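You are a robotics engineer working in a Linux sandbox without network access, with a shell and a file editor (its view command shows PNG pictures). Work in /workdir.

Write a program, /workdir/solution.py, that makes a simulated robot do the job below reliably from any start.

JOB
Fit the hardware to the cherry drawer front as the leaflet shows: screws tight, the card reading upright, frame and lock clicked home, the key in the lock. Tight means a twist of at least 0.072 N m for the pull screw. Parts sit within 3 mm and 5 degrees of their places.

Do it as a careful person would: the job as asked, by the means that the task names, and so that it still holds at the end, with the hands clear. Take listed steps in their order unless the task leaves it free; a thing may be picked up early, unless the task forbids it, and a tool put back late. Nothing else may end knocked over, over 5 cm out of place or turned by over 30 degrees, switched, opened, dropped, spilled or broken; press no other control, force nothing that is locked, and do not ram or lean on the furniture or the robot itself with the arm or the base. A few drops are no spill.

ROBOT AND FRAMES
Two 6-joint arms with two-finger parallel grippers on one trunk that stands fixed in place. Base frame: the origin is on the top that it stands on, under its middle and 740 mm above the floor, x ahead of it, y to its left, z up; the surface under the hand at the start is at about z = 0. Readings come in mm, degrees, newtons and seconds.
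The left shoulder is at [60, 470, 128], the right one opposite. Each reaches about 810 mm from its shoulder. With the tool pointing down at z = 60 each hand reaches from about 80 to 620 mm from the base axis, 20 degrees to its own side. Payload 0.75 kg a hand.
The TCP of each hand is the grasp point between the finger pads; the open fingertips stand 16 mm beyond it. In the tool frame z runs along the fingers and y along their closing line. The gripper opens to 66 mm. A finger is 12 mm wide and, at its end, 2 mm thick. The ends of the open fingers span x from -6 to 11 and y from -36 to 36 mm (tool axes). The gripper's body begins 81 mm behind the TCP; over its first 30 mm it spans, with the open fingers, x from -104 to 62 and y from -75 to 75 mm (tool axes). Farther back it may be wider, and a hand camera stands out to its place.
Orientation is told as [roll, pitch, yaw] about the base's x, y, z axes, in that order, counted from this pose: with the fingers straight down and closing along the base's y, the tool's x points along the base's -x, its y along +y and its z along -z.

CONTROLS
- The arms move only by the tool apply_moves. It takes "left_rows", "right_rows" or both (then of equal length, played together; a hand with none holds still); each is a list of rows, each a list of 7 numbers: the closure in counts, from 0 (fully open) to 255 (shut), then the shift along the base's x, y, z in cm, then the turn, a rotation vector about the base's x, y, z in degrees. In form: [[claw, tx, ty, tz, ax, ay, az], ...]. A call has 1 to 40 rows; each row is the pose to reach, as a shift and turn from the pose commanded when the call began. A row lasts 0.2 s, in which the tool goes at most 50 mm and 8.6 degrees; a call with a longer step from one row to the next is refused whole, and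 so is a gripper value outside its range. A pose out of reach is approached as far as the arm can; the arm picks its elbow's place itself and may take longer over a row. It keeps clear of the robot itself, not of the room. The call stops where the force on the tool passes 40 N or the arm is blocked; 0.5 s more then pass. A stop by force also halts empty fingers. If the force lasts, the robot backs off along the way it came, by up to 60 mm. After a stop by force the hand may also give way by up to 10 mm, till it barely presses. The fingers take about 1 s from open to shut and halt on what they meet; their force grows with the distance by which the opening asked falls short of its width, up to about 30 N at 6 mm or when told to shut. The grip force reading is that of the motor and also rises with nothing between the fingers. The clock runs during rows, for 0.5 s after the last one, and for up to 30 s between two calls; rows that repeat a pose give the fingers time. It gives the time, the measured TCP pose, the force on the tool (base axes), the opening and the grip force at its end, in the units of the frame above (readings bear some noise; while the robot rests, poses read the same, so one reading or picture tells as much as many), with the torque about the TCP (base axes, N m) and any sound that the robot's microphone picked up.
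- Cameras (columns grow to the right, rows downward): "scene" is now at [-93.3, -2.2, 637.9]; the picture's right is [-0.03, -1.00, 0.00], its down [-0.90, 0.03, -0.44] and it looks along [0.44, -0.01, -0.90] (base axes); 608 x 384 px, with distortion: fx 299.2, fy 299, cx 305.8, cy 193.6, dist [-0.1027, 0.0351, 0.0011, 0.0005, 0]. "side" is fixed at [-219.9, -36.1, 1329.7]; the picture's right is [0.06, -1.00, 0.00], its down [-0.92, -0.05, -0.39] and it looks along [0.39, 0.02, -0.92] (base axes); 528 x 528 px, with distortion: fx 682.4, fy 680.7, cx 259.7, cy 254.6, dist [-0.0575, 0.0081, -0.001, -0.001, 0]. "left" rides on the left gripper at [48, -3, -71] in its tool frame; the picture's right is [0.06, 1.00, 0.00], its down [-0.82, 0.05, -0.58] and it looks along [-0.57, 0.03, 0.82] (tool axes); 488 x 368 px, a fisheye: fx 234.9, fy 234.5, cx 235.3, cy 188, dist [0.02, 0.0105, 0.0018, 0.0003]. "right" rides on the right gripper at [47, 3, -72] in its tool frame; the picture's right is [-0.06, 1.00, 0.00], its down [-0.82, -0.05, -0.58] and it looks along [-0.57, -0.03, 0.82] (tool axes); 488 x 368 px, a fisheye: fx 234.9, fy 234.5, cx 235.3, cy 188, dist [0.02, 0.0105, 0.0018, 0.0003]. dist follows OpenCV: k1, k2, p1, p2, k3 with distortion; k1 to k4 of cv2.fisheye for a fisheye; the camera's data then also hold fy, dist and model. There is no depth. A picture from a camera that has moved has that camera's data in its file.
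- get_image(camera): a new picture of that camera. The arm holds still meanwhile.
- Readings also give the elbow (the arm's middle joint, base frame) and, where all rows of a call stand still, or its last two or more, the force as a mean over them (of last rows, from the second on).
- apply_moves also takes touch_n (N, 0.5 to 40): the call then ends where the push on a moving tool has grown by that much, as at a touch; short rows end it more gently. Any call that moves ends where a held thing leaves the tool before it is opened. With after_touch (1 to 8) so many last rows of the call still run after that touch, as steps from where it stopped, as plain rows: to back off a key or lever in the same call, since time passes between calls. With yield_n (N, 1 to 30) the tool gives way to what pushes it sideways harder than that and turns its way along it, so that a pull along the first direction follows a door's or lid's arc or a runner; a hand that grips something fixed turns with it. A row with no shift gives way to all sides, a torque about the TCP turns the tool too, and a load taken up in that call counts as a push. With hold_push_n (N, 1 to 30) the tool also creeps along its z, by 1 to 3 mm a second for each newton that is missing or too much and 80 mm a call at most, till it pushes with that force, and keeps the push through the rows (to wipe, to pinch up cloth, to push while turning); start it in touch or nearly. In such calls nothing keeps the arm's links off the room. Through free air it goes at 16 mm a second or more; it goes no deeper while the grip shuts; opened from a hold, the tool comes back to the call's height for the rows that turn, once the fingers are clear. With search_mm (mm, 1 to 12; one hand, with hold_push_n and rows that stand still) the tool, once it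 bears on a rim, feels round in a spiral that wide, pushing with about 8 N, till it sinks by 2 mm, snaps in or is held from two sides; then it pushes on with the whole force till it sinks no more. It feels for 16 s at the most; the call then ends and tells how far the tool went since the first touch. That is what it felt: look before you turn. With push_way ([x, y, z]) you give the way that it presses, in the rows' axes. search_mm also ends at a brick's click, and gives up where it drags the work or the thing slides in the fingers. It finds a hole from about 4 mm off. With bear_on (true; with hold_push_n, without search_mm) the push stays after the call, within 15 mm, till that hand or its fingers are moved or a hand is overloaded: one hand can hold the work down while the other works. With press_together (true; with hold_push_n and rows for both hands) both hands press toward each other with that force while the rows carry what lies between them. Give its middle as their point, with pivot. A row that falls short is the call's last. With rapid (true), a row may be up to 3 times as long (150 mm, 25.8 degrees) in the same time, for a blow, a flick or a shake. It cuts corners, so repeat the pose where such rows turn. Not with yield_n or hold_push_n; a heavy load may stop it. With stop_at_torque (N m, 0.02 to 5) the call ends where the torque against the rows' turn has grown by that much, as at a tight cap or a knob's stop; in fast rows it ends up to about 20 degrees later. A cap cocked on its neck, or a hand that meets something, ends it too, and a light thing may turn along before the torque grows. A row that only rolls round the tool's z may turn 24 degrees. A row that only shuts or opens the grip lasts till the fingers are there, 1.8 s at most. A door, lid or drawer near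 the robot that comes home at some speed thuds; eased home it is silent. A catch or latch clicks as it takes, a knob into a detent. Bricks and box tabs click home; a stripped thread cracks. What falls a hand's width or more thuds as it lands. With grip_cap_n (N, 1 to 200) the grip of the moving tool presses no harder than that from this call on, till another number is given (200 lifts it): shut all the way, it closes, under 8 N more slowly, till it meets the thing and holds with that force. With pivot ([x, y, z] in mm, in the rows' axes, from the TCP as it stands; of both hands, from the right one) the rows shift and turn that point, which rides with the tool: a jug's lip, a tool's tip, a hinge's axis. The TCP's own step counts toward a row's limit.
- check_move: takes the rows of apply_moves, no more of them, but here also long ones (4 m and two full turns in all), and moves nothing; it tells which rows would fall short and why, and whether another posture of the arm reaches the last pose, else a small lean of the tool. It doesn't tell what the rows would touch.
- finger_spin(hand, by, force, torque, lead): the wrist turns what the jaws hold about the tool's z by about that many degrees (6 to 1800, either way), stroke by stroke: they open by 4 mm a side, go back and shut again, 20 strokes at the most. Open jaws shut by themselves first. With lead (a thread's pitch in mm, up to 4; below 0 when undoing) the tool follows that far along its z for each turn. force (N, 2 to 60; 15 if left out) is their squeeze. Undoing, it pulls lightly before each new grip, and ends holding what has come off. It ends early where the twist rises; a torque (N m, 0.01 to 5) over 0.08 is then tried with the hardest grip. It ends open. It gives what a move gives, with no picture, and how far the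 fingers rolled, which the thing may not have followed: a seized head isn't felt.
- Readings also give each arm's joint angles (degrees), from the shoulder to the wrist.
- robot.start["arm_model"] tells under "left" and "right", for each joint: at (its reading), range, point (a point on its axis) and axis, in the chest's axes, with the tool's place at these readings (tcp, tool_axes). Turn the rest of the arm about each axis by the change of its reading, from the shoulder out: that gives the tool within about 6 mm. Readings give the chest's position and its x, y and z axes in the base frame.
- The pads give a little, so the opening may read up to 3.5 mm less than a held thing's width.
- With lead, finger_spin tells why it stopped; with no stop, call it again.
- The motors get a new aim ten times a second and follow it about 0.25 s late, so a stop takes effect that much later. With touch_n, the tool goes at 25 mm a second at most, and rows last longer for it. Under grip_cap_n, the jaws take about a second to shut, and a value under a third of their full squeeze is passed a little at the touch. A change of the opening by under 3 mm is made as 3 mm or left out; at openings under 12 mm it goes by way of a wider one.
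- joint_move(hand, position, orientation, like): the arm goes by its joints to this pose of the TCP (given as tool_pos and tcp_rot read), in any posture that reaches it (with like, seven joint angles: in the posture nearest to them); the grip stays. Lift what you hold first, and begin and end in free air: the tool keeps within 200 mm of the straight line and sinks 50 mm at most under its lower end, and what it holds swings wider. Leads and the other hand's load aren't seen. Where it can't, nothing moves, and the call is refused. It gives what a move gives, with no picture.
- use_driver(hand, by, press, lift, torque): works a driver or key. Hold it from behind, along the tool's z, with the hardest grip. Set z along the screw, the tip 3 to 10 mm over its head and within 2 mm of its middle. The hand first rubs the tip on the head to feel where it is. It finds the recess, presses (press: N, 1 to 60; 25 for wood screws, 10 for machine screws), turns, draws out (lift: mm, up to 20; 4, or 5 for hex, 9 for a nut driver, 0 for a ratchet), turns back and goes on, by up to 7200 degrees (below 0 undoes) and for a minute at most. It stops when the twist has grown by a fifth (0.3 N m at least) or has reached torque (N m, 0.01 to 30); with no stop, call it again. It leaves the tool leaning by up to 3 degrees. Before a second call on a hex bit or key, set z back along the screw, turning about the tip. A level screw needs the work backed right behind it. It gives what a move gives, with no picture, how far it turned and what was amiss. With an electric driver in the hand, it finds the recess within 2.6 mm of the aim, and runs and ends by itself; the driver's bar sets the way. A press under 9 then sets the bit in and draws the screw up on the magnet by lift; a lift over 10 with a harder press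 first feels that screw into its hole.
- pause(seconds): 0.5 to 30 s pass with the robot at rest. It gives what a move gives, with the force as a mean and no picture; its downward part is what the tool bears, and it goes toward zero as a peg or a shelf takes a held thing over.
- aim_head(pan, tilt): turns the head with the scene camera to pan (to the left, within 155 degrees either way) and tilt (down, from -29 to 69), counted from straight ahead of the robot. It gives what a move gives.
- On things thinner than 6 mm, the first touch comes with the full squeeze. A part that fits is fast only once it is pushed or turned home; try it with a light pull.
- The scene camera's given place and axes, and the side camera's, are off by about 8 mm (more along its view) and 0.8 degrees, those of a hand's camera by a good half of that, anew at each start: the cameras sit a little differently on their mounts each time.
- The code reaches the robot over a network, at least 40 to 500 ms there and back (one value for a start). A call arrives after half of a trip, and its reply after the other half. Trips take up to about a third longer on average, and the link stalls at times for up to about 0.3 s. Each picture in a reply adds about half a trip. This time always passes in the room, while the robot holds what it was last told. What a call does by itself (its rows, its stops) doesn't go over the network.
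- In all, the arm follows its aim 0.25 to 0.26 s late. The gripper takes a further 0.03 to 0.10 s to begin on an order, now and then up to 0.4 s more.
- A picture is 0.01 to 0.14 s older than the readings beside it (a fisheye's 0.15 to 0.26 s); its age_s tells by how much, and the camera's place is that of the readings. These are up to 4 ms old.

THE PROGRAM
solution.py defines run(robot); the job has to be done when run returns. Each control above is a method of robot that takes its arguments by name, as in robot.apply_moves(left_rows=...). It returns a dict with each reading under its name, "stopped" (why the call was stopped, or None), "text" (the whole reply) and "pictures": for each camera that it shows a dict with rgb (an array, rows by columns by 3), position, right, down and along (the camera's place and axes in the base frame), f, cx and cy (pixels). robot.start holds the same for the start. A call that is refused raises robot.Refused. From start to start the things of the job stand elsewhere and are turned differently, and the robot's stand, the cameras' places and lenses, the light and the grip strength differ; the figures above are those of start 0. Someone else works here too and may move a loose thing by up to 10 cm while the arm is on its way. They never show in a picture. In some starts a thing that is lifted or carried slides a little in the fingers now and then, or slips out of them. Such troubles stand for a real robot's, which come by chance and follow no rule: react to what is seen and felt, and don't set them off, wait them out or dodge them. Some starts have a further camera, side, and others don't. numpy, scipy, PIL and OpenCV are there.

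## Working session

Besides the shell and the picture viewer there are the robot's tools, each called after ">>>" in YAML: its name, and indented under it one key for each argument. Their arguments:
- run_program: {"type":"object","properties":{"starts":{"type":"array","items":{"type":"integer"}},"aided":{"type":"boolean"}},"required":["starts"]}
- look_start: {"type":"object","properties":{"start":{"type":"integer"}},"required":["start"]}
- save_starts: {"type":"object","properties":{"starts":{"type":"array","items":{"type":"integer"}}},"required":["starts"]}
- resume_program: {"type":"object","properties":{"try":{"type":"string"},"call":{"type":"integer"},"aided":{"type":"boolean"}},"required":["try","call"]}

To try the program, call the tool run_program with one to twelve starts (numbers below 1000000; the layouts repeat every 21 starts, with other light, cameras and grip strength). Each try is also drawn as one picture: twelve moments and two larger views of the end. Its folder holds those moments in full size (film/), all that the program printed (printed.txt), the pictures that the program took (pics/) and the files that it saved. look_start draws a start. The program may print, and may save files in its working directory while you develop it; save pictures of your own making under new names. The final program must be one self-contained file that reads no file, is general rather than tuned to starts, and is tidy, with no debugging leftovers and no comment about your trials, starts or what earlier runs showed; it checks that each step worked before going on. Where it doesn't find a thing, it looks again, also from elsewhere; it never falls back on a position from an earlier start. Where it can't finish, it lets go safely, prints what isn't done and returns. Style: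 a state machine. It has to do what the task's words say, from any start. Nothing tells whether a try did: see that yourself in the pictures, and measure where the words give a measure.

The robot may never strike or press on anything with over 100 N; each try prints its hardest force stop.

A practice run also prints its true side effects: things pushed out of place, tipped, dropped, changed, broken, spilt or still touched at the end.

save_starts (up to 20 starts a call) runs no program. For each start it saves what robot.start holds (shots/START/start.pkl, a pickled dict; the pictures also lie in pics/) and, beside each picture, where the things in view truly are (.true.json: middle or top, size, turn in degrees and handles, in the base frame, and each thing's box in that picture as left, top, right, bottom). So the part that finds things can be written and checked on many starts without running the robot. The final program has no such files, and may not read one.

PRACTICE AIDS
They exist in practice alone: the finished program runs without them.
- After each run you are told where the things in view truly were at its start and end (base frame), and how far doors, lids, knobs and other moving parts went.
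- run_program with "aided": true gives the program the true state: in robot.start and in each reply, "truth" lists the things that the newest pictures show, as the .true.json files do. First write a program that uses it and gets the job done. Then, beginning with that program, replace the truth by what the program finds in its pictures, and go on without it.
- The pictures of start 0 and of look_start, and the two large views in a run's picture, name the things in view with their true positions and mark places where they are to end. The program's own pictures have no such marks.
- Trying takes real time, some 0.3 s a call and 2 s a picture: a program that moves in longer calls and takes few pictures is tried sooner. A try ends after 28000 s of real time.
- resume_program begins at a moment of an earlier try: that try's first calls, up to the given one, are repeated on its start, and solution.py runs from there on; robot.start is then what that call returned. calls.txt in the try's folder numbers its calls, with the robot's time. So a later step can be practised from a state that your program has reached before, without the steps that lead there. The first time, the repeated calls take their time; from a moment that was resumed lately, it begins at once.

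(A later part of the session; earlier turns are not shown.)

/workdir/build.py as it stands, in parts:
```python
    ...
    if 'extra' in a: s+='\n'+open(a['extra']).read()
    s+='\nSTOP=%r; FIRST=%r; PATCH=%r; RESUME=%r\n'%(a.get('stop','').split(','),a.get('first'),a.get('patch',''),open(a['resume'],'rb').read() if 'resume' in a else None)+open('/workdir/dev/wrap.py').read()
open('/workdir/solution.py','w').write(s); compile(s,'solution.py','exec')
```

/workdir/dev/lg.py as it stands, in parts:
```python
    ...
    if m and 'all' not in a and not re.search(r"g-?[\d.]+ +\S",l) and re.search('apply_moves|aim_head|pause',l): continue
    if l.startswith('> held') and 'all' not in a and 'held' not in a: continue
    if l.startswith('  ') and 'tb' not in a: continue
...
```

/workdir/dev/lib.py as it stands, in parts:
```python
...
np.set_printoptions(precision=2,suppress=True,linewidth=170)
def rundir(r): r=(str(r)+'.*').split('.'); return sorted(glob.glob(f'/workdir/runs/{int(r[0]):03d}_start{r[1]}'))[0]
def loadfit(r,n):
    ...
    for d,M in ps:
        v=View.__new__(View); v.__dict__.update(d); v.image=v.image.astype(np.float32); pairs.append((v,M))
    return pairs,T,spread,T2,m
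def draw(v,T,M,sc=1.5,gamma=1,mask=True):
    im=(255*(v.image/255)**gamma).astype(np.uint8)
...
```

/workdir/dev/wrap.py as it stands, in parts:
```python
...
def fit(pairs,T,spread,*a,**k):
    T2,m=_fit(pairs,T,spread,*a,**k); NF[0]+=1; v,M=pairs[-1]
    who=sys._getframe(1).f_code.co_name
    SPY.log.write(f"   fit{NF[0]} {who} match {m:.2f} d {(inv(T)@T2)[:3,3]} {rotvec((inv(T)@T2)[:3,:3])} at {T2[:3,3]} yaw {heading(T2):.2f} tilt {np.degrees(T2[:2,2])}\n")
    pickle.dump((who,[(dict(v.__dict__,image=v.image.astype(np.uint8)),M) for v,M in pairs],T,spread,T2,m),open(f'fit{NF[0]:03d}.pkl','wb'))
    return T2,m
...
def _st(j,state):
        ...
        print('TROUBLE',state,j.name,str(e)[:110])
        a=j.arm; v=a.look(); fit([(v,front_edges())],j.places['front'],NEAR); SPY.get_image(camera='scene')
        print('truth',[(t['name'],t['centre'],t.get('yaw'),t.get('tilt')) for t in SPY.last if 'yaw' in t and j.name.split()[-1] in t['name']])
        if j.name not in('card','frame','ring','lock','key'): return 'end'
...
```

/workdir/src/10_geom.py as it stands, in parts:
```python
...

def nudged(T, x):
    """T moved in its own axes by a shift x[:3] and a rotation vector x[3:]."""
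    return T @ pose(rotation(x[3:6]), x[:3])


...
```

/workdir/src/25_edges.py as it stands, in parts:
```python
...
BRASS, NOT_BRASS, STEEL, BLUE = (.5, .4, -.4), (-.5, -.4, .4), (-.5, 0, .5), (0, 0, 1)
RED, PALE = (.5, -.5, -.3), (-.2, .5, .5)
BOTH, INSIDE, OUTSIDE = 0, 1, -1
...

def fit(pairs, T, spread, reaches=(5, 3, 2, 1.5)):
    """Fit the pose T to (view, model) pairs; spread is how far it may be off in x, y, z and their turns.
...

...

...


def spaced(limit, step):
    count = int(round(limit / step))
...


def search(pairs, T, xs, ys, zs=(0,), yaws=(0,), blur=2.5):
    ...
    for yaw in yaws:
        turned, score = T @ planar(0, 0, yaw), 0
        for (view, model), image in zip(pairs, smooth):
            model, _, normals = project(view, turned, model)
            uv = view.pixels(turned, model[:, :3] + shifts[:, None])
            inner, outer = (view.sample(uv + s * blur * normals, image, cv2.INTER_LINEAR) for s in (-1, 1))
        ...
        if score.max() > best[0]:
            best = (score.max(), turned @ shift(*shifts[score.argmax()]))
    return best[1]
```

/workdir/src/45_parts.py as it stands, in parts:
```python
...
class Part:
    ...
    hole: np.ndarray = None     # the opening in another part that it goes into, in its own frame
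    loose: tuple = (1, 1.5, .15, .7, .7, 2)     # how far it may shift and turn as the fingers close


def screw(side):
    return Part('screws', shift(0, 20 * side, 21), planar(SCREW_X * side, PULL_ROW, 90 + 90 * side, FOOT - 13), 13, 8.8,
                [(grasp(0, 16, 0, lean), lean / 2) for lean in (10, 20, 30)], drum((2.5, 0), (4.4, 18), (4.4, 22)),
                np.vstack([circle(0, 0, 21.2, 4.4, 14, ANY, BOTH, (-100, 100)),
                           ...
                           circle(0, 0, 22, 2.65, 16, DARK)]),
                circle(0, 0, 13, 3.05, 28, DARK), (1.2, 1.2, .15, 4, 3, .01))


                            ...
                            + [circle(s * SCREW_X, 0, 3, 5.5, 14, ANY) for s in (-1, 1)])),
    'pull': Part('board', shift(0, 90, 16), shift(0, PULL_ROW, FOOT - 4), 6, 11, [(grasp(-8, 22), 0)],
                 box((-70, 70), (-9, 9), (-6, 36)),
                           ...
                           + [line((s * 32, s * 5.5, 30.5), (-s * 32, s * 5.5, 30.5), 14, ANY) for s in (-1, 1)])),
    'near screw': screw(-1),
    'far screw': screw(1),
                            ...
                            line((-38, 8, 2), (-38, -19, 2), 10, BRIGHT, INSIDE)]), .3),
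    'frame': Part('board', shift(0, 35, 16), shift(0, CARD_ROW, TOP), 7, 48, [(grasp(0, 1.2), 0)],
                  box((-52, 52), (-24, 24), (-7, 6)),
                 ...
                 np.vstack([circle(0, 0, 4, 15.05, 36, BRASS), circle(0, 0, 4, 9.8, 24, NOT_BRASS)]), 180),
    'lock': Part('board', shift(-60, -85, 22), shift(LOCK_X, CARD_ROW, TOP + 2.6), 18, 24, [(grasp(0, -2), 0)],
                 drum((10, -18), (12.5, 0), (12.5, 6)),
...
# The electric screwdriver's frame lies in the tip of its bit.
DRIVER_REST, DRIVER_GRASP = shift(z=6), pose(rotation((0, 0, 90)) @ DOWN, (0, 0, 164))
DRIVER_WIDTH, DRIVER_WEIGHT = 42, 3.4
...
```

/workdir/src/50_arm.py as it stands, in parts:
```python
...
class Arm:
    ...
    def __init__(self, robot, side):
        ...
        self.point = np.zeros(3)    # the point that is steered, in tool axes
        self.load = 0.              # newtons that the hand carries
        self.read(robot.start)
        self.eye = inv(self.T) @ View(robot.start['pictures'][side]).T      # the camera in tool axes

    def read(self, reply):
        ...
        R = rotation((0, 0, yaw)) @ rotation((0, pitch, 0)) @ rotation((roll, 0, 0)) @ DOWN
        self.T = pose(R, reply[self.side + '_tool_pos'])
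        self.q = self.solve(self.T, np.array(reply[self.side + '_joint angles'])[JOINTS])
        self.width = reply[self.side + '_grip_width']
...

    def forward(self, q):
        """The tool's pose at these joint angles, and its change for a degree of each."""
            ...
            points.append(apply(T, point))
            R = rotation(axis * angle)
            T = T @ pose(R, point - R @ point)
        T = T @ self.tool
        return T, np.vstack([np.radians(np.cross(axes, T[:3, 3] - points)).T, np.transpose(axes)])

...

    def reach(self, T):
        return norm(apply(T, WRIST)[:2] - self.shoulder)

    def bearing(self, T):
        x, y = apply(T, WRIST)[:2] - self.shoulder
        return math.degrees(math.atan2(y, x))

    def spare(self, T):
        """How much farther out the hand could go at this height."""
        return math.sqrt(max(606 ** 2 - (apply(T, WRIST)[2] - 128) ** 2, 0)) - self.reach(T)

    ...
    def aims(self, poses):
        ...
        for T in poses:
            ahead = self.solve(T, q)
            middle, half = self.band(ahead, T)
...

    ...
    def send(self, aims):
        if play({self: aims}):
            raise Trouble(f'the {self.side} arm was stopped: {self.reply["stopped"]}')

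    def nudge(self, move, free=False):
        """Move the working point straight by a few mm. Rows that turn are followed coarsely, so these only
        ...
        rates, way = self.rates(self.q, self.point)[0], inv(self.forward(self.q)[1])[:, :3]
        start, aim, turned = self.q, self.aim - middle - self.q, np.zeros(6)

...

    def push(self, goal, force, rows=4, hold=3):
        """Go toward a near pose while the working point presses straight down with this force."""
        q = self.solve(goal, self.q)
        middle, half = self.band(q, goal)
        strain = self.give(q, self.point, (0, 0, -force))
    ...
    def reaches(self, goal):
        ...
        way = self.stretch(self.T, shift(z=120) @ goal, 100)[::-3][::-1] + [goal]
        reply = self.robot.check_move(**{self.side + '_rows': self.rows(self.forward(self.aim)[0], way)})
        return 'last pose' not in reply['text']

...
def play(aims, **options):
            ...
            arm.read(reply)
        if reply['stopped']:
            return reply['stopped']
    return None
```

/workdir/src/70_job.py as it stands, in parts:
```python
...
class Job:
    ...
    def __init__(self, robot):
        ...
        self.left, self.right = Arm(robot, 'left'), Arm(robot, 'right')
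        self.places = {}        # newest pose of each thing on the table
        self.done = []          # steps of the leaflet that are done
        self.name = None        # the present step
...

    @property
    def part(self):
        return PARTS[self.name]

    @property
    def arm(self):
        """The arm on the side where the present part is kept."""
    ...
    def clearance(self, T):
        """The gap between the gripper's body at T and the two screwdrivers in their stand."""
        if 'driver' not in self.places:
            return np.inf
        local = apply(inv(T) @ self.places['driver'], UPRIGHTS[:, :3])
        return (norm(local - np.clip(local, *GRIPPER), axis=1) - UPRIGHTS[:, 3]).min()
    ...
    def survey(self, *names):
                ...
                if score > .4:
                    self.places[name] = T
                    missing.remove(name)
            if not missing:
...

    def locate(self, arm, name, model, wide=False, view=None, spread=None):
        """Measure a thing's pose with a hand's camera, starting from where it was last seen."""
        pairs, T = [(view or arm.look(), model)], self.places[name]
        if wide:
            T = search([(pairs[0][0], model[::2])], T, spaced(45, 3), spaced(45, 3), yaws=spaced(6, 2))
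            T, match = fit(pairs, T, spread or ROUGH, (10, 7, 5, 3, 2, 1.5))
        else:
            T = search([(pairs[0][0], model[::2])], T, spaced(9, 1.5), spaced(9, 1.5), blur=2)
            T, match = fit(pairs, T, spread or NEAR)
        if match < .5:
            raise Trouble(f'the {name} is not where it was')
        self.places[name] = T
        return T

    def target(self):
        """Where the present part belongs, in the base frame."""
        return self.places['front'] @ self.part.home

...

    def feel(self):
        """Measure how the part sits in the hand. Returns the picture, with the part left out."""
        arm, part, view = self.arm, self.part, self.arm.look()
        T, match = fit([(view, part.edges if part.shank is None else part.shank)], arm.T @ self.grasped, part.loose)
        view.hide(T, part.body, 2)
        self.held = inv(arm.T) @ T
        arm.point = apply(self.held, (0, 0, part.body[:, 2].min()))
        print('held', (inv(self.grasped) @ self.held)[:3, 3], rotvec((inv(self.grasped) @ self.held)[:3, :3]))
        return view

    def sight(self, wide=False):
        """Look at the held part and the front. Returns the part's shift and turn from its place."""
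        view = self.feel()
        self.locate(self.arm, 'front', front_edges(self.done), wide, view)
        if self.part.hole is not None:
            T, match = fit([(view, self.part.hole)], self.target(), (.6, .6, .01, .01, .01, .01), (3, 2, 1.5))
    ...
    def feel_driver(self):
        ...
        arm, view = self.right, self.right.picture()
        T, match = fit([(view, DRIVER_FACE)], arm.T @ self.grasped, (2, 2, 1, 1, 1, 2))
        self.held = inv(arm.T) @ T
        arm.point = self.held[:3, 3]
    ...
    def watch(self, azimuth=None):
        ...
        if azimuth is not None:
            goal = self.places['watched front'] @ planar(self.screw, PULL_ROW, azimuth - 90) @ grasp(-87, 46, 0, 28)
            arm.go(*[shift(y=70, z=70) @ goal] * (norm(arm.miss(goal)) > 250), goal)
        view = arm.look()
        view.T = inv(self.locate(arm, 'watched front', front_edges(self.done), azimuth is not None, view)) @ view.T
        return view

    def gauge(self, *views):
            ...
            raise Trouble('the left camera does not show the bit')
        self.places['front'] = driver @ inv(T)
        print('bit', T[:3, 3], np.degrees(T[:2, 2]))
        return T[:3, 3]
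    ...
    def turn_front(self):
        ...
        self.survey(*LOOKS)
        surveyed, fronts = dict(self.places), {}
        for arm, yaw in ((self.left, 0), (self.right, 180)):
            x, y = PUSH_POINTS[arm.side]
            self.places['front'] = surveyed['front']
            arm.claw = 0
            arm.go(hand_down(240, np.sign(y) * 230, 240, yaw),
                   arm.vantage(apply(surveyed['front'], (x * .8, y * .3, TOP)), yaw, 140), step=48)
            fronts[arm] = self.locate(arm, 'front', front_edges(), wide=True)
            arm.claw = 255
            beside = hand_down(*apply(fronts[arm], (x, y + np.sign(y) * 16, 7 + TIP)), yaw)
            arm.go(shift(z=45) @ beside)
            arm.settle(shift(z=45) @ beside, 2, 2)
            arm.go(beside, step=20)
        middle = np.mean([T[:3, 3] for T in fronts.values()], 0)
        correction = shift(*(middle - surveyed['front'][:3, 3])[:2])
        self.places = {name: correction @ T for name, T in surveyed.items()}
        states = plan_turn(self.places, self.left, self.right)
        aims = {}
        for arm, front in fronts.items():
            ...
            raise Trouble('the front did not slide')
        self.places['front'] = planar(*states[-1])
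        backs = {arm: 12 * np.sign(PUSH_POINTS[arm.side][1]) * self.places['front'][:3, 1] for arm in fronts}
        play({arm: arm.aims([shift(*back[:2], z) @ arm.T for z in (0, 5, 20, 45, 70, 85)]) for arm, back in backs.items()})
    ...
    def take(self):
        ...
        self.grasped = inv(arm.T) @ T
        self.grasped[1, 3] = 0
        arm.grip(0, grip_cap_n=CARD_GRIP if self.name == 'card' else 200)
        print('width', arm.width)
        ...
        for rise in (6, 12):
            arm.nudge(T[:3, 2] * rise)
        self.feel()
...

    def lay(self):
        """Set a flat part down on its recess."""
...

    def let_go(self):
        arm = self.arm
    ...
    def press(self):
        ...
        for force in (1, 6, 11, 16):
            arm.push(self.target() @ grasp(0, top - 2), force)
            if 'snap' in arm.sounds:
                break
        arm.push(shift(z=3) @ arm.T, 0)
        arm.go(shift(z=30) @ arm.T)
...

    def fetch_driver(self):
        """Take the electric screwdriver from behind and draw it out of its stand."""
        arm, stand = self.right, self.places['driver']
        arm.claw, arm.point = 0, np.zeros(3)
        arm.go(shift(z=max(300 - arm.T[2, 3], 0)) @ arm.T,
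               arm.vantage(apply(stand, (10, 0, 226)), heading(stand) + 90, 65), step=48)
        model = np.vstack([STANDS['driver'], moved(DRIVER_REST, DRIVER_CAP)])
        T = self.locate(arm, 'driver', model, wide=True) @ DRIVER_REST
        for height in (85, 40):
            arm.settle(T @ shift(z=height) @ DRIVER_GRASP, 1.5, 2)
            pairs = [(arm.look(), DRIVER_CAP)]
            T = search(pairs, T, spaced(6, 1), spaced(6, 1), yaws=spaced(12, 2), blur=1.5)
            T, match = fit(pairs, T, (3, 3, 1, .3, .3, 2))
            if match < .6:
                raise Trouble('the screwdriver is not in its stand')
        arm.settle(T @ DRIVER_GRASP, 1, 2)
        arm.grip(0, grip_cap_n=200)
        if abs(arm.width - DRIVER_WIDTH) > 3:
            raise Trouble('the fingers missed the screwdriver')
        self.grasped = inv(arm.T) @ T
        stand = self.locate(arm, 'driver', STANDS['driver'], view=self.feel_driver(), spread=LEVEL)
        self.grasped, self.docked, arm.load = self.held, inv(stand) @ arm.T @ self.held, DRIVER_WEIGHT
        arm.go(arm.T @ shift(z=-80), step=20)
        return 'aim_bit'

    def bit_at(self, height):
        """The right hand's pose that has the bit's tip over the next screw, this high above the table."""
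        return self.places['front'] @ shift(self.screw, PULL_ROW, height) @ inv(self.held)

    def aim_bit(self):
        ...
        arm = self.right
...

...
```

View /tmp/m.png

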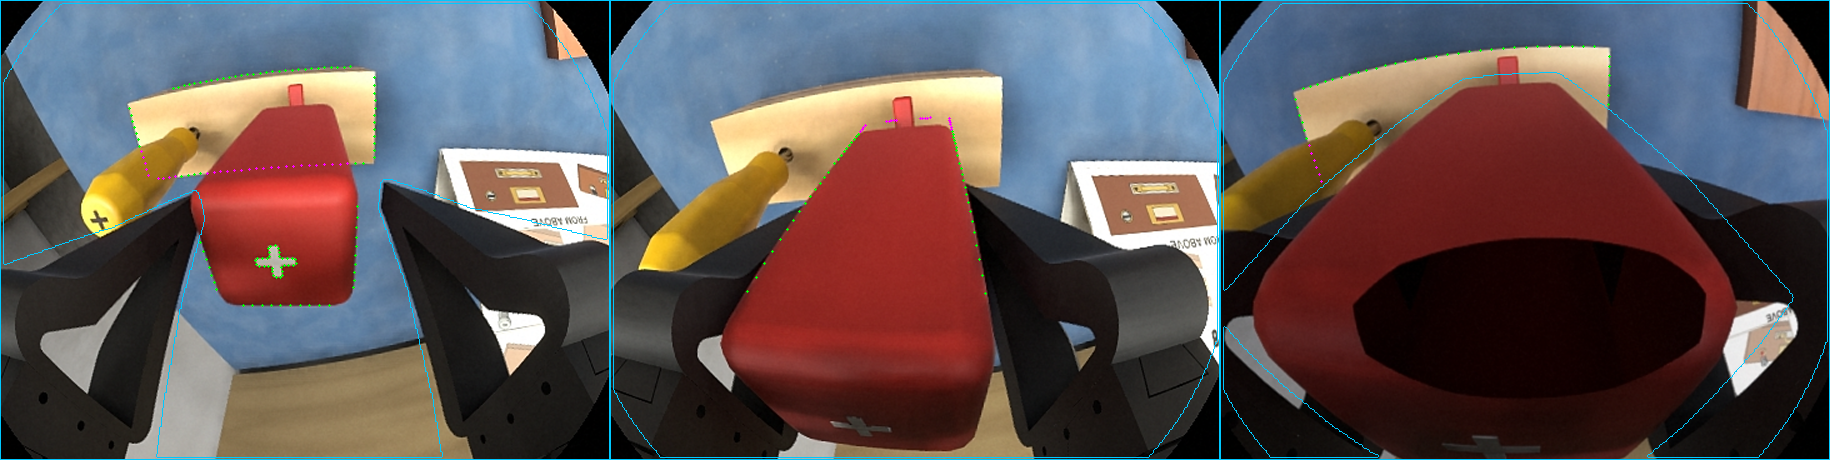

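```bash
cd /workdir && rm -rf /tmp/src_053 && cp -r src /tmp/src_053 && python3 - <<'E'
import re
def sub(f,a,b,n=1):
    s=open(f).read(); assert s.count(a)>=1,(f,a); 
    if n==1: assert s.count(a)==1,(f,a,s.count(a))
    open(f,'w').write(s.replace(a,b))
f='src/25_edges.py'
sub(f,"RED, PALE = (.5, -.5, -.3), (-.2, .5, .5)","RED, PALE, YELLOW = (.5, -.5, -.3), (-.2, .5, .5), (.05, .8, -.75)")
s=open(f).read()
a=s.index('def fit('); b=s.index('def spaced')
s=s[:a]+'''def fit(pairs, T, spread, reaches=(5, 3, 2, 1.5), pivot=(0, 0, 0)):
    """Fit the pose T to (view, model) pairs; spread is how far it may be off in x, y, z and in their turns about
    a pivot. Returns the pose and the share of the model's visible points that lie on the picture's edges."""
    x, prior = np.zeros(6), np.diag(1 / np.square(np.array(spread, float)))

    def posed(x):
        R = rotation(x[3:])
        return T @ pose(R, x[:3] + pivot - R @ pivot)

    for reach in reaches:
        found = [(view, *find_edges(view, posed(x), model, reach)) for view, model in pairs]
        good = np.concatenate([f[4] for f in found])
        if good.sum() < 6:
            return T, 0.

        def misses(x):
            return np.concatenate([((v.pixels(posed(x), P) - uv) * n).sum(1) for v, P, uv, n, _ in found])[good]

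        for _ in range(4):
            miss = misses(x)
            J = np.stack([(misses(x + step) - miss) / .02 for step in np.eye(6) * .02], 1)
            weights = 1 / (1 + (miss / max(reach / 4, .4)) ** 2) / max(reach / 3, .6) ** 2
            x = x - np.linalg.solve(J.T * weights @ J + prior, J.T * weights @ miss + prior @ x)
    return posed(x), float((abs(misses(x)) < .9).sum() / len(good))


'''+s[b:]
open(f,'w').write(s)
f='src/10_geom.py'
sub(f,'''def nudged(T, x):
    """T moved in its own axes by a shift x[:3] and a rotation vector x[3:]."""
    return T @ pose(rotation(x[3:6]), x[:3])
''','''def turned(R, point):
    """The move that turns by R about a point."""
    return pose(R, point - R @ point)
''')
sub('src/25_edges.py','''        R = rotation(x[3:])
        return T @ pose(R, x[:3] + pivot - R @ pivot)
''','''        return T @ shift(*x[:3]) @ turned(rotation(x[3:]), pivot)
''')
sub('src/25_edges.py','''        turned, score = T @ planar(0, 0, yaw), 0''','''        start, score = T @ planar(0, 0, yaw), 0''')
sub('src/25_edges.py','project(view, turned, model)','project(view, start, model)')
sub('src/25_edges.py','view.pixels(turned, model','view.pixels(start, model')
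sub('src/25_edges.py','turned @ shift(*shifts','start @ shift(*shifts')
sub('dev/lib.py','def rundir','def nudged(T,x): return T@pose(rotation(x[3:6]),x[:3])\ndef rundir')

f='src/50_arm.py'
sub(f,'''            R = rotation(axis * angle)
            T = T @ pose(R, point - R @ point)
''','''            T = T @ turned(rotation(axis * angle), point)
''')
sub(f,'''        self.load = 0.              # newtons that the hand carries
''','''        self.load = 0.              # newtons that the hand carries
        self.lean = np.eye(3)       # the turn from the hand's orientation as read to that as seen
        self.places = {}            # newest pose of each thing on the table, as this arm finds it
''')
sub(f,'''        self.T = pose(R, reply[self.side + '_tool_pos'])
        self.q = self.solve(self.T, np.array''','''        self.T = pose(self.lean @ R, reply[self.side + '_tool_pos'])
        self.q = self.solve(self.as_read(self.T), np.array''')
sub(f,'''    def forward(self, q):''','''    def as_read(self, T):
        return pose(self.lean.T @ T[:3, :3], T[:3, 3])

    def level(self, T):
        """Correct the hand's orientation by a level thing that it sees at T. Returns the correction."""
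        fix = turned(rotation(np.degrees(np.cross(T[:3, 2], (0, 0, 1)))), self.T[:3, 3])
        self.lean, self.T = fix[:3, :3] @ self.lean, fix @ self.T
        return fix

    def forward(self, q):''')
sub(f,'''    def reach(self, T):
        return norm(apply(T, WRIST)[:2] - self.shoulder)

    def bearing(self, T):
        x, y = apply(T, WRIST)[:2] - self.shoulder
''','''    def wrist(self, T):
        """The wrist's centre, counted from the shoulder."""
        return apply(self.as_read(T), WRIST) - self.points[1]

    def reach(self, T):
        return norm(self.wrist(T)[:2])

    def bearing(self, T):
        x, y, _ = self.wrist(T)
''')
sub(f,"(apply(T, WRIST)[2] - 128) ** 2","self.wrist(T)[2] ** 2")
sub(f,"ahead = self.solve(T, q)","ahead = self.solve(self.as_read(T), q)")
sub(f,"start, aim, turned = self.q","start, aim, gone = self.q")
s=open(f).read(); a=s.index('    def nudge('); b=s.index('    def push(')
s=s[:a]+re.sub(r'\bturned\b','gone',s[a:b])+s[b:]; open(f,'w').write(s)
sub(f,'''    def push(self, goal, force, rows=4, hold=3):
        """Go toward a near pose while the working point presses straight down with this force."""
        q = self.solve(goal, self.q)
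''','''    def push(self, move, force, rows=4, hold=3):
        """Shift the hand by a few mm while the working point presses straight down with this force."""
        goal = shift(*move) @ self.T
        q = self.solve(self.as_read(goal), self.q)
''')
sub(f,'''        reply = self.robot.check_move(**{self.side + '_rows': self.rows(self.forward(self.aim)[0], way)})
        return 'last pose' not in reply['text']''','''        rows = self.rows(self.forward(self.aim)[0], map(self.as_read, way))
        return 'last pose' not in self.robot.check_move(**{self.side + '_rows': rows})['text']''')
sub(f,'''        if play({self: aims}):
            raise Trouble(f'the {self.side} arm was stopped: {self.reply["stopped"]}')''','''        stopped = play({self: aims})
        if stopped:
            raise Trouble(f'the {self.side} arm was stopped: {stopped}')''')
sub(f,'''        if reply['stopped']:
            return reply['stopped']
''','''        if reply['stopped'] or 'out of reach' in reply['text']:
            return reply['stopped'] or 'out of reach'
''')

f='src/45_parts.py'
sub(f,"loose: tuple = (1, 1.5, .15, .7, .7, 2)     # how far it may shift and turn as the fingers close","loose: tuple = (.7, .7, 2)  # how far it may turn in the fingers")
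sub(f,"[(grasp(0, 16, 0, lean), lean / 2) for lean in (10, 20, 30)], drum((2.5, 0), (4.4, 18), (4.4, 22)),","[(grasp(0, 11 + lean / 12, 0, lean), lean / 2) for lean in (10, 20, 30)],\n                drum((2.5, 0), (4.4, 18), (4.4, 22)),")
sub(f,"circle(0, 0, 13, 3.05, 28, DARK), (1.2, 1.2, .15, 4, 3, .01))","circle(0, 0, 13, 3.2, 28, DARK), (4, 4, .01))")
s=open(f).read(); a=s.index("    'pull': Part("); b=s.index("    'near screw'")
s=s[:a]+'''    'pull': Part('board', shift(0, 90, 16), shift(0, PULL_ROW, FOOT - 4), 6, 11, [(grasp(-8, 17), 0)],
                 box((-70, 70), (-9, 9), (-6, 36)),
                 np.vstack([circle(-SCREW_X, 0, 4, 3.3, 12, DARK), line((-69.4, 8.5, 4), (-69.4, -8.5, 4), 8, YELLOW),
                            line((41.6, -2.5, 30), (41.6, 2.5, 30), 8, YELLOW)]
                           + [line(*((-69.4, s * 8.5, 4), (-46, s * 8.5, 4))[::-s], 12, YELLOW, INSIDE) for s in (-1, 1)]
                           + [line((s * 32, s * 5.3, 30.5), (-s * 32, s * 5.3, 30.5), 16, YELLOW) for s in (-1, 1)]),
                 loose=(.7, 1, 2)),
'''+s[b:]; open(f,'w').write(s)
sub(f,"48, [(grasp(0, 1.2), 0)]","48, [(grasp(0, .8), 0)]")
sub(f,"24, [(grasp(0, -2), 0)]","24, [(grasp(0, -4), 0)]")
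sub(f,"DRIVER_REST, DRIVER_GRASP = shift(z=6)","DRIVER_REST, DRIVER_GRASP = shift(z=6)")

f='src/70_job.py'
sub(f,'''        self.places = {}        # newest pose of each thing on the table
''','')
sub(f,'''    @property
    def screw(self):''','''    @property
    def places(self):
        return self.arm.places

    @property
    def screw(self):''')
sub(f,'''        if 'driver' not in self.places:
            return np.inf
        local = apply(inv(T) @ self.places['driver'], UPRIGHTS[:, :3])''','''        local = apply(inv(T) @ self.right.places['driver'], UPRIGHTS[:, :3])''')
sub(f,'''                    self.places[name] = T
                    missing''','''                    self.left.places[name] = self.right.places[name] = T
                    missing''')
s=open(f).read(); a=s.index("    def locate("); b=s.index("    def target(")
s=s[:a]+'''    def locate(self, arm, name, model, wide=False, view=None, spread=None):
        """Measure a thing's pose with a hand's camera, starting from where it was last seen."""
        view, T = view or arm.look(), arm.places[name]
        if wide:
            T = search([(view, model[::2])], T, spaced(45, 3), spaced(45, 3), yaws=spaced(12, 2))
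            T, match = fit([(view, model)], T, spread or ROUGH, (10, 7, 5, 3, 2, 1.5))
        else:
            T = search([(view, model[::2])], T, spaced(9, 1.5), spaced(9, 1.5), blur=2)
            T, match = fit([(view, model)], T, spread or NEAR)
        if match < .5:
            raise Trouble(f'the {name} is not where it was')
        fix = arm.level(T)
        view.T, arm.places[name] = fix @ view.T, fix @ T
        print('lean', rotvec(arm.lean))
        return arm.places[name]

'''+s[b:]
a=s.index("    def feel(self"); b=s.index("    def sight(")
s=s[:a]+'''    def feel(self):
        """Measure how the part sits in the hand, where it may have slid down. Returns the picture, with it left out."""
        arm, part, view = self.arm, self.part, self.arm.look()
        pairs = [(view, part.edges if part.shank is None else part.shank)]
        T = arm.T @ self.grasped @ shift(z=(inv(self.grasped) @ self.held)[2, 3])
        spread, pads = (.4, 1.5, 3, *part.loose), apply(inv(self.grasped), (0, 0, TIP - 5))
        T, match = max((fit(pairs, start, spread, pivot=pads) for start in (T, T @ shift(z=-4), T @ shift(z=-8))),
                       key=lambda found: found[1] - .015 * norm(found[0][:3, 3] - T[:3, 3]))
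        view.hide(T, part.body, 2)
        self.held = inv(arm.T) @ T
        arm.point = apply(self.held, (0, 0, part.body[:, 2].min()))
        print('held', (inv(self.grasped) @ self.held)[:3, 3], rotvec((inv(self.grasped) @ self.held)[:3, :3]), match)
        return view

'''+s[b:]
open(f,'w').write(s)
sub(f,'''        T, match = fit([(view, DRIVER_FACE)], arm.T @ self.grasped, (2, 2, 1, 1, 1, 2))
''','''        T = search([(view, DRIVER_FACE)], arm.T @ self.grasped, spaced(5, 1), spaced(5, 1), blur=2)
        T, match = fit([(view, DRIVER_FACE)], T, (2, 2, .3, 1, 1, 2), (8, 5, 3, 2, 1.5), DRIVER_GRASP[:3, 3])
''')
sub(f,'''            goal = self.places['watched front'] @ planar(self.screw, PULL_ROW, azimuth - 90) @ grasp(-87, 46, 0, 28)
            arm.go(*[shift(y=70, z=70) @ goal] * (norm(arm.miss(goal)) > 250), goal)
        view = arm.look()
        view.T = inv(self.locate(arm, 'watched front', front_edges(self.done), azimuth is not None, view)) @ view.T
        return view
''','''            goal = arm.places['front'] @ planar(self.screw, PULL_ROW, azimuth - 90) @ grasp(-87, 46, 0, 28)
            arm.go(*([shift(y=70, z=70) @ goal, goal] if norm(arm.miss(goal)) > 250 else [goal]))
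        view = arm.look()
        front = self.locate(arm, 'front', front_edges(self.done), azimuth is not None, view)
        view.T = inv(front) @ view.T
        return view
''')
sub(f,'''        self.places['front'] = driver @ inv(T)
''','''        self.places['front'] = self.right.level(driver @ inv(T)) @ driver @ inv(T)
''')
s=open(f).read(); a=s.index("        surveyed, fronts = "); b=s.index("        aims = {}")
s=s[:a]+'''        surveyed, fronts = dict(self.places), {}
        for arm, yaw in ((self.left, 0), (self.right, 180)):
            x, y = PUSH_POINTS[arm.side]
            arm.claw = 0
            arm.go(hand_down(240, np.sign(y) * 230, 240, yaw),
                   arm.vantage(apply(surveyed['front'], (x * .8, y * .3, TOP)), yaw, 140), step=48)
            fronts[arm] = self.locate(arm, 'front', front_edges(), wide=True)
            arm.claw = 255
            beside = hand_down(*apply(fronts[arm], (x, y + np.sign(y) * 16, 7 + TIP)), yaw)
            arm.go(shift(z=45) @ beside)
            arm.settle(shift(z=45) @ beside, 2, 2)
            arm.go(beside, step=20)
        middle = np.mean([T[:3, 3] for T in fronts.values()], 0)
        correction = shift(*(middle - surveyed['front'][:3, 3])[:2])
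        surveyed = {name: correction @ T for name, T in surveyed.items()}
        states = plan_turn(surveyed, self.left, self.right)
'''+s[b:]; open(f,'w').write(s)
sub(f,'''        self.places['front'] = planar(*states[-1])
''','''        for arm in fronts:
            arm.places = dict(surveyed, front=planar(*states[-1]))
''')
sub(f,'''        self.grasped[1, 3] = 0
''','''        self.grasped[1, 3] -= apply(self.grasped, G[:3, 3])[1]
        self.held = self.grasped
''')
sub(f,'''            arm.nudge(T[:3, 2] * rise)''','''            arm.nudge((0, 0, rise))''')
s=open(f).read(); a=s.index("    def lay("); b=s.index("    def let_go(")
s=s[:a]+'''    def lowest(self):
        """How high the part is over its place when the fingertips come down to the rim of its opening."""
        tips = apply(inv(self.held), box((-4.8, 4.8), (0,), (TIP,)))
        return self.part.body[:, 2].min() + self.part.entry - tips[:, 2].min()

    def lay(self):
        """Set a flat part down on its recess."""
        arm, rim = self.arm, max(self.part.entry, self.lowest())
        for _ in range(3):
            self.align(rim + 2)
            arm.nudge(arm.miss(self.over_home(rim - 2)))
            if abs(self.sight()[:2]).max() < .5:
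                break
            arm.nudge((0, 0, 4))
            self.sight()
        return 'let_go'

    def insert(self):
        """Feed a part into its hole, as far as it goes freely."""
        arm, part = self.arm, self.part
        for _ in range(5):
            self.align(part.entry + 2)
            last, height, floor = np.inf, part.entry + 2, max(self.lowest() + .5, -1)
            while floor + 1.7 < height < last - 1:
                arm.nudge(arm.miss(self.over_home(max(height - 4.5, floor))))
                last, height = height, self.sight()[2]
            if height < part.entry - 3.5:
                return 'let_go'
            # It stands on the rim, which tells how far it is from the camera.
            ray = part.edges[:, :3].mean(0) - apply(inv(self.held), arm.eye[:3, 3])
            self.grasped = self.held = self.held @ shift(*ray * np.clip(part.entry - height, -2, 2) / ray[2])
            arm.nudge((0, 0, 5))
            self.sight()
        raise Trouble(f'the {self.name} does not go into its hole')

'''+s[b:]; open(f,'w').write(s)
sub(f,"arm.push(self.target() @ grasp(0, top - 2), force)","arm.push(arm.miss(self.target() @ grasp(0, top - 2)), force)")
sub(f,"arm.push(shift(z=3) @ arm.T, 0)","arm.push((0, 0, 3), 0)")
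s=open(f).read(); a=s.index("    def fetch_driver("); b=s.index("    def run(self")
s=s[:a]+'''    def fetch_driver(self):
        """Take the electric screwdriver from behind and draw it out of its stand."""
        arm, stand, cap = self.right, self.places['driver'], moved(DRIVER_REST, DRIVER_CAP)
        arm.claw, arm.point = 0, np.zeros(3)
        self.park(arm)
        arm.go(arm.vantage(apply(stand, (10, 0, 226)), heading(stand) + 90, 65), step=48)
        view = arm.look()
        stand = self.locate(arm, 'driver', STANDS['driver'], True, view, (20, 20, 12, 1, 1, 4))
        x, y = (inv(stand) @ search([(view, cap)], stand, spaced(24, 1), spaced(24, 1), blur=1.2))[:2, 3]
        self.places['driver'] = stand @ turned(rotation(np.degrees((-y, x, 0)) / 156), (0, 0, 70))
        model = np.vstack([STANDS['driver'], cap])
        T = self.locate(arm, 'driver', model, view=view, spread=ROUGH) @ DRIVER_REST
        for height in (85, 40):
            arm.settle(shift(z=height) @ T @ DRIVER_GRASP, 1.5, 2)
            view = arm.look()
            T = self.locate(arm, 'driver', model, view=view) @ DRIVER_REST
            T = search([(view, DRIVER_CAP)], T, spaced(4, 1), spaced(4, 1), yaws=spaced(14, 2), blur=1.5)
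            T, match = fit([(view, DRIVER_CAP)], T, (3, 3, 1, .1, .1, 2))
            if match < .6:
                raise Trouble('the screwdriver is not in its stand')
        arm.settle(T @ DRIVER_GRASP, 1, 2)
        arm.grip(0, grip_cap_n=200)
        if abs(arm.width - DRIVER_WIDTH) > 3:
            raise Trouble('the fingers missed the screwdriver')
        self.grasped = inv(arm.T) @ T
        stand = self.locate(arm, 'driver', STANDS['driver'], view=self.feel_driver(), spread=LEVEL)
        self.grasped, self.docked, arm.load = self.held, inv(stand) @ arm.T @ self.held, DRIVER_WEIGHT
        print('docked', self.docked[:3, 3], np.degrees(self.docked[:2, 2]))
        arm.go(shift(z=84) @ arm.T, step=20)
        return 'aim_bit'

    def bit_at(self, height):
        """The right hand's pose that has the bit's tip over the next screw, this high above the table."""
        return self.places['front'] @ shift(self.screw, PULL_ROW, height) @ inv(self.held)

    def aim_bit(self):
        """Bring the bit just over the screw's head, watched by the left hand's camera."""
        arm = self.right
        self.left.claw, self.left.point = 0, np.zeros(3)
        arm.go(self.bit_at(74), step=30)
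        self.locate(arm, 'front', front_edges(self.done), True, self.feel_driver(), LEVEL)
        arm.go(self.bit_at(50), step=20)
        self.feel_driver()
        self.gauge(self.watch(28), self.watch(-28))
        arm.go(self.bit_at(42), step=12)
        for _ in range(5):
            arm.settle(self.bit_at(SEATED + 5.5), .3, 1, 4, lean=3)
            if norm(self.gauge(self.watch())[:2] - (self.screw, PULL_ROW)) < .55:
                break
        return 'drive'

    def drive(self):
        """Press the bit into the screw; the driver runs by itself till its clutch clicks."""
        arm, height = self.right, SEATED
        arm.sounds = ''
        for above in (1.5, -1):
            arm.nudge(arm.miss(self.bit_at(SEATED + above)))
        for count in range(10):
            arm.push(arm.miss(self.bit_at(height - 1.5)), 5)
            height = self.gauge(self.watch())[2]
            if 'click' in arm.sounds or count > 2 and height > SEATED - 1:
                break
        tight = 'click' in arm.sounds and abs(height - DRIVEN) < 1.8
        arm.push((0, 0, 2), 0)
        arm.nudge((0, 0, 10))
        arm.go(self.bit_at(74), step=20)
        if not tight:
            raise Trouble('the screw did not run in')
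        self.slack.pop()
        return 'aim_bit' if self.slack else 'return_driver'

    def return_driver(self):
        """Put the screwdriver back into its stand."""
        arm = self.right

        def docked(height):
            return self.places['driver'] @ shift(z=height) @ self.docked @ inv(self.held)

        self.park(self.left)
        self.feel_driver()
        arm.go(shift(z=15) @ arm.T, docked(92))
        self.locate(arm, 'driver', STANDS['driver'], True, self.feel_driver(), LEVEL)
        for height in (76, 70, 55):
            arm.settle(docked(height), .8, 1.5, 4, lean=1.5)
            self.locate(arm, 'driver', STANDS['driver'], view=self.feel_driver(), spread=LEVEL)
            print('dock', arm.miss(docked(height)))
        arm.go(docked(2), step=15)
        arm.settle(docked(0), 1.5, 1, 2, lean=3)
        print('dock', arm.miss(docked(0)))
        arm.grip(66)
        arm.load, arm.point = 0, np.zeros(3)
        arm.go(shift(z=90) @ arm.T, step=25)
        self.done.append(self.name)
        return 'choose'

'''+s[b:]; open(f,'w').write(s)
E
python3 build.py && python3 -m pyflakes solution.py 2>/dev/null | head; grep -n "self.places = \|watched" src/70_job.py
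```

```text
437:        """Bring the bit just over the screw's head, watched by the left hand's camera."""
```

```bash
cd /workdir && df -h . | tail -1; du -sh runs; python3 - <<'E'
def sub(f,a,b):
    s=open(f).read(); assert s.count(a)==1,(f,a,s.count(a)); open(f,'w').write(s.replace(a,b))
sub('dev/wrap.py',"""    pickle.dump((who,[(dict(v.__dict__,image=v.image.astype(np.uint8)),M) for v,M in pairs],T,spread,T2,m),open(f'fit{NF[0]:03d}.pkl','wb'))""",
"""    for v,M in pairs:
        if not hasattr(v,'_n'): v._n=NF[0]*10+[id(p[0]) for p in pairs].index(id(v)); cv2.imwrite(f'view{v._n}.png',v.image.astype(np.uint8))
    pickle.dump((who,[(dict(v.__dict__,image=v._n,hidden=cv2.imencode('.png',v.hidden)[1]),M.astype(np.float32)) for v,M in pairs],T,spread,T2,m),open(f'fit{NF[0]:03d}.pkl','wb'))""")
sub('dev/wrap.py',"who=sys._getframe(1).f_code.co_name","who=sys._getframe(1).f_code.co_name.replace('<genexpr>','feel')")
sub('dev/wrap.py',"fit([(v,front_edges())],j.places['front'],NEAR)","fit([(v,front_edges(j.done))],j.places['front'],NEAR)")
sub('dev/wrap.py',"print('truth',[(t['name'],t['centre'],t.get('yaw'),t.get('tilt')) for t in SPY.last if 'yaw' in t and j.name.split()[-1] in t['name']])",
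"print('Truth',a.T[:3,3].round(),[(t['name'],t['centre'],t.get('yaw'),t.get('tilt')) for t in SPY.truth.values() if 'yaw' in t and t['name'].endswith(j.name.split()[-1].replace('tightening','screwdriver'))])")
sub('dev/lib.py',"v=View.__new__(View); v.__dict__.update(d); v.image=v.image.astype(np.float32); pairs.append((v,M))",
"""v=View.__new__(View); v.__dict__.update(d)
        if isinstance(v.image,int): v.image=cv2.imread(f'{rundir(r)}/view{v.image}.png'); v.hidden=cv2.imdecode(v.hidden,0)
        v.image=v.image.astype(np.float32); pairs.append((v,M.astype(float)))""")
sub('dev/lg.py',"if l.startswith('> held') and","if l.startswith('> lean') and 'lean' not in a: continue\n    if l.startswith('> held') and")
E
python3 build.py
```

```text
/dev/vda        252G  3.7G   78G   5% /
2.3G	runs
```

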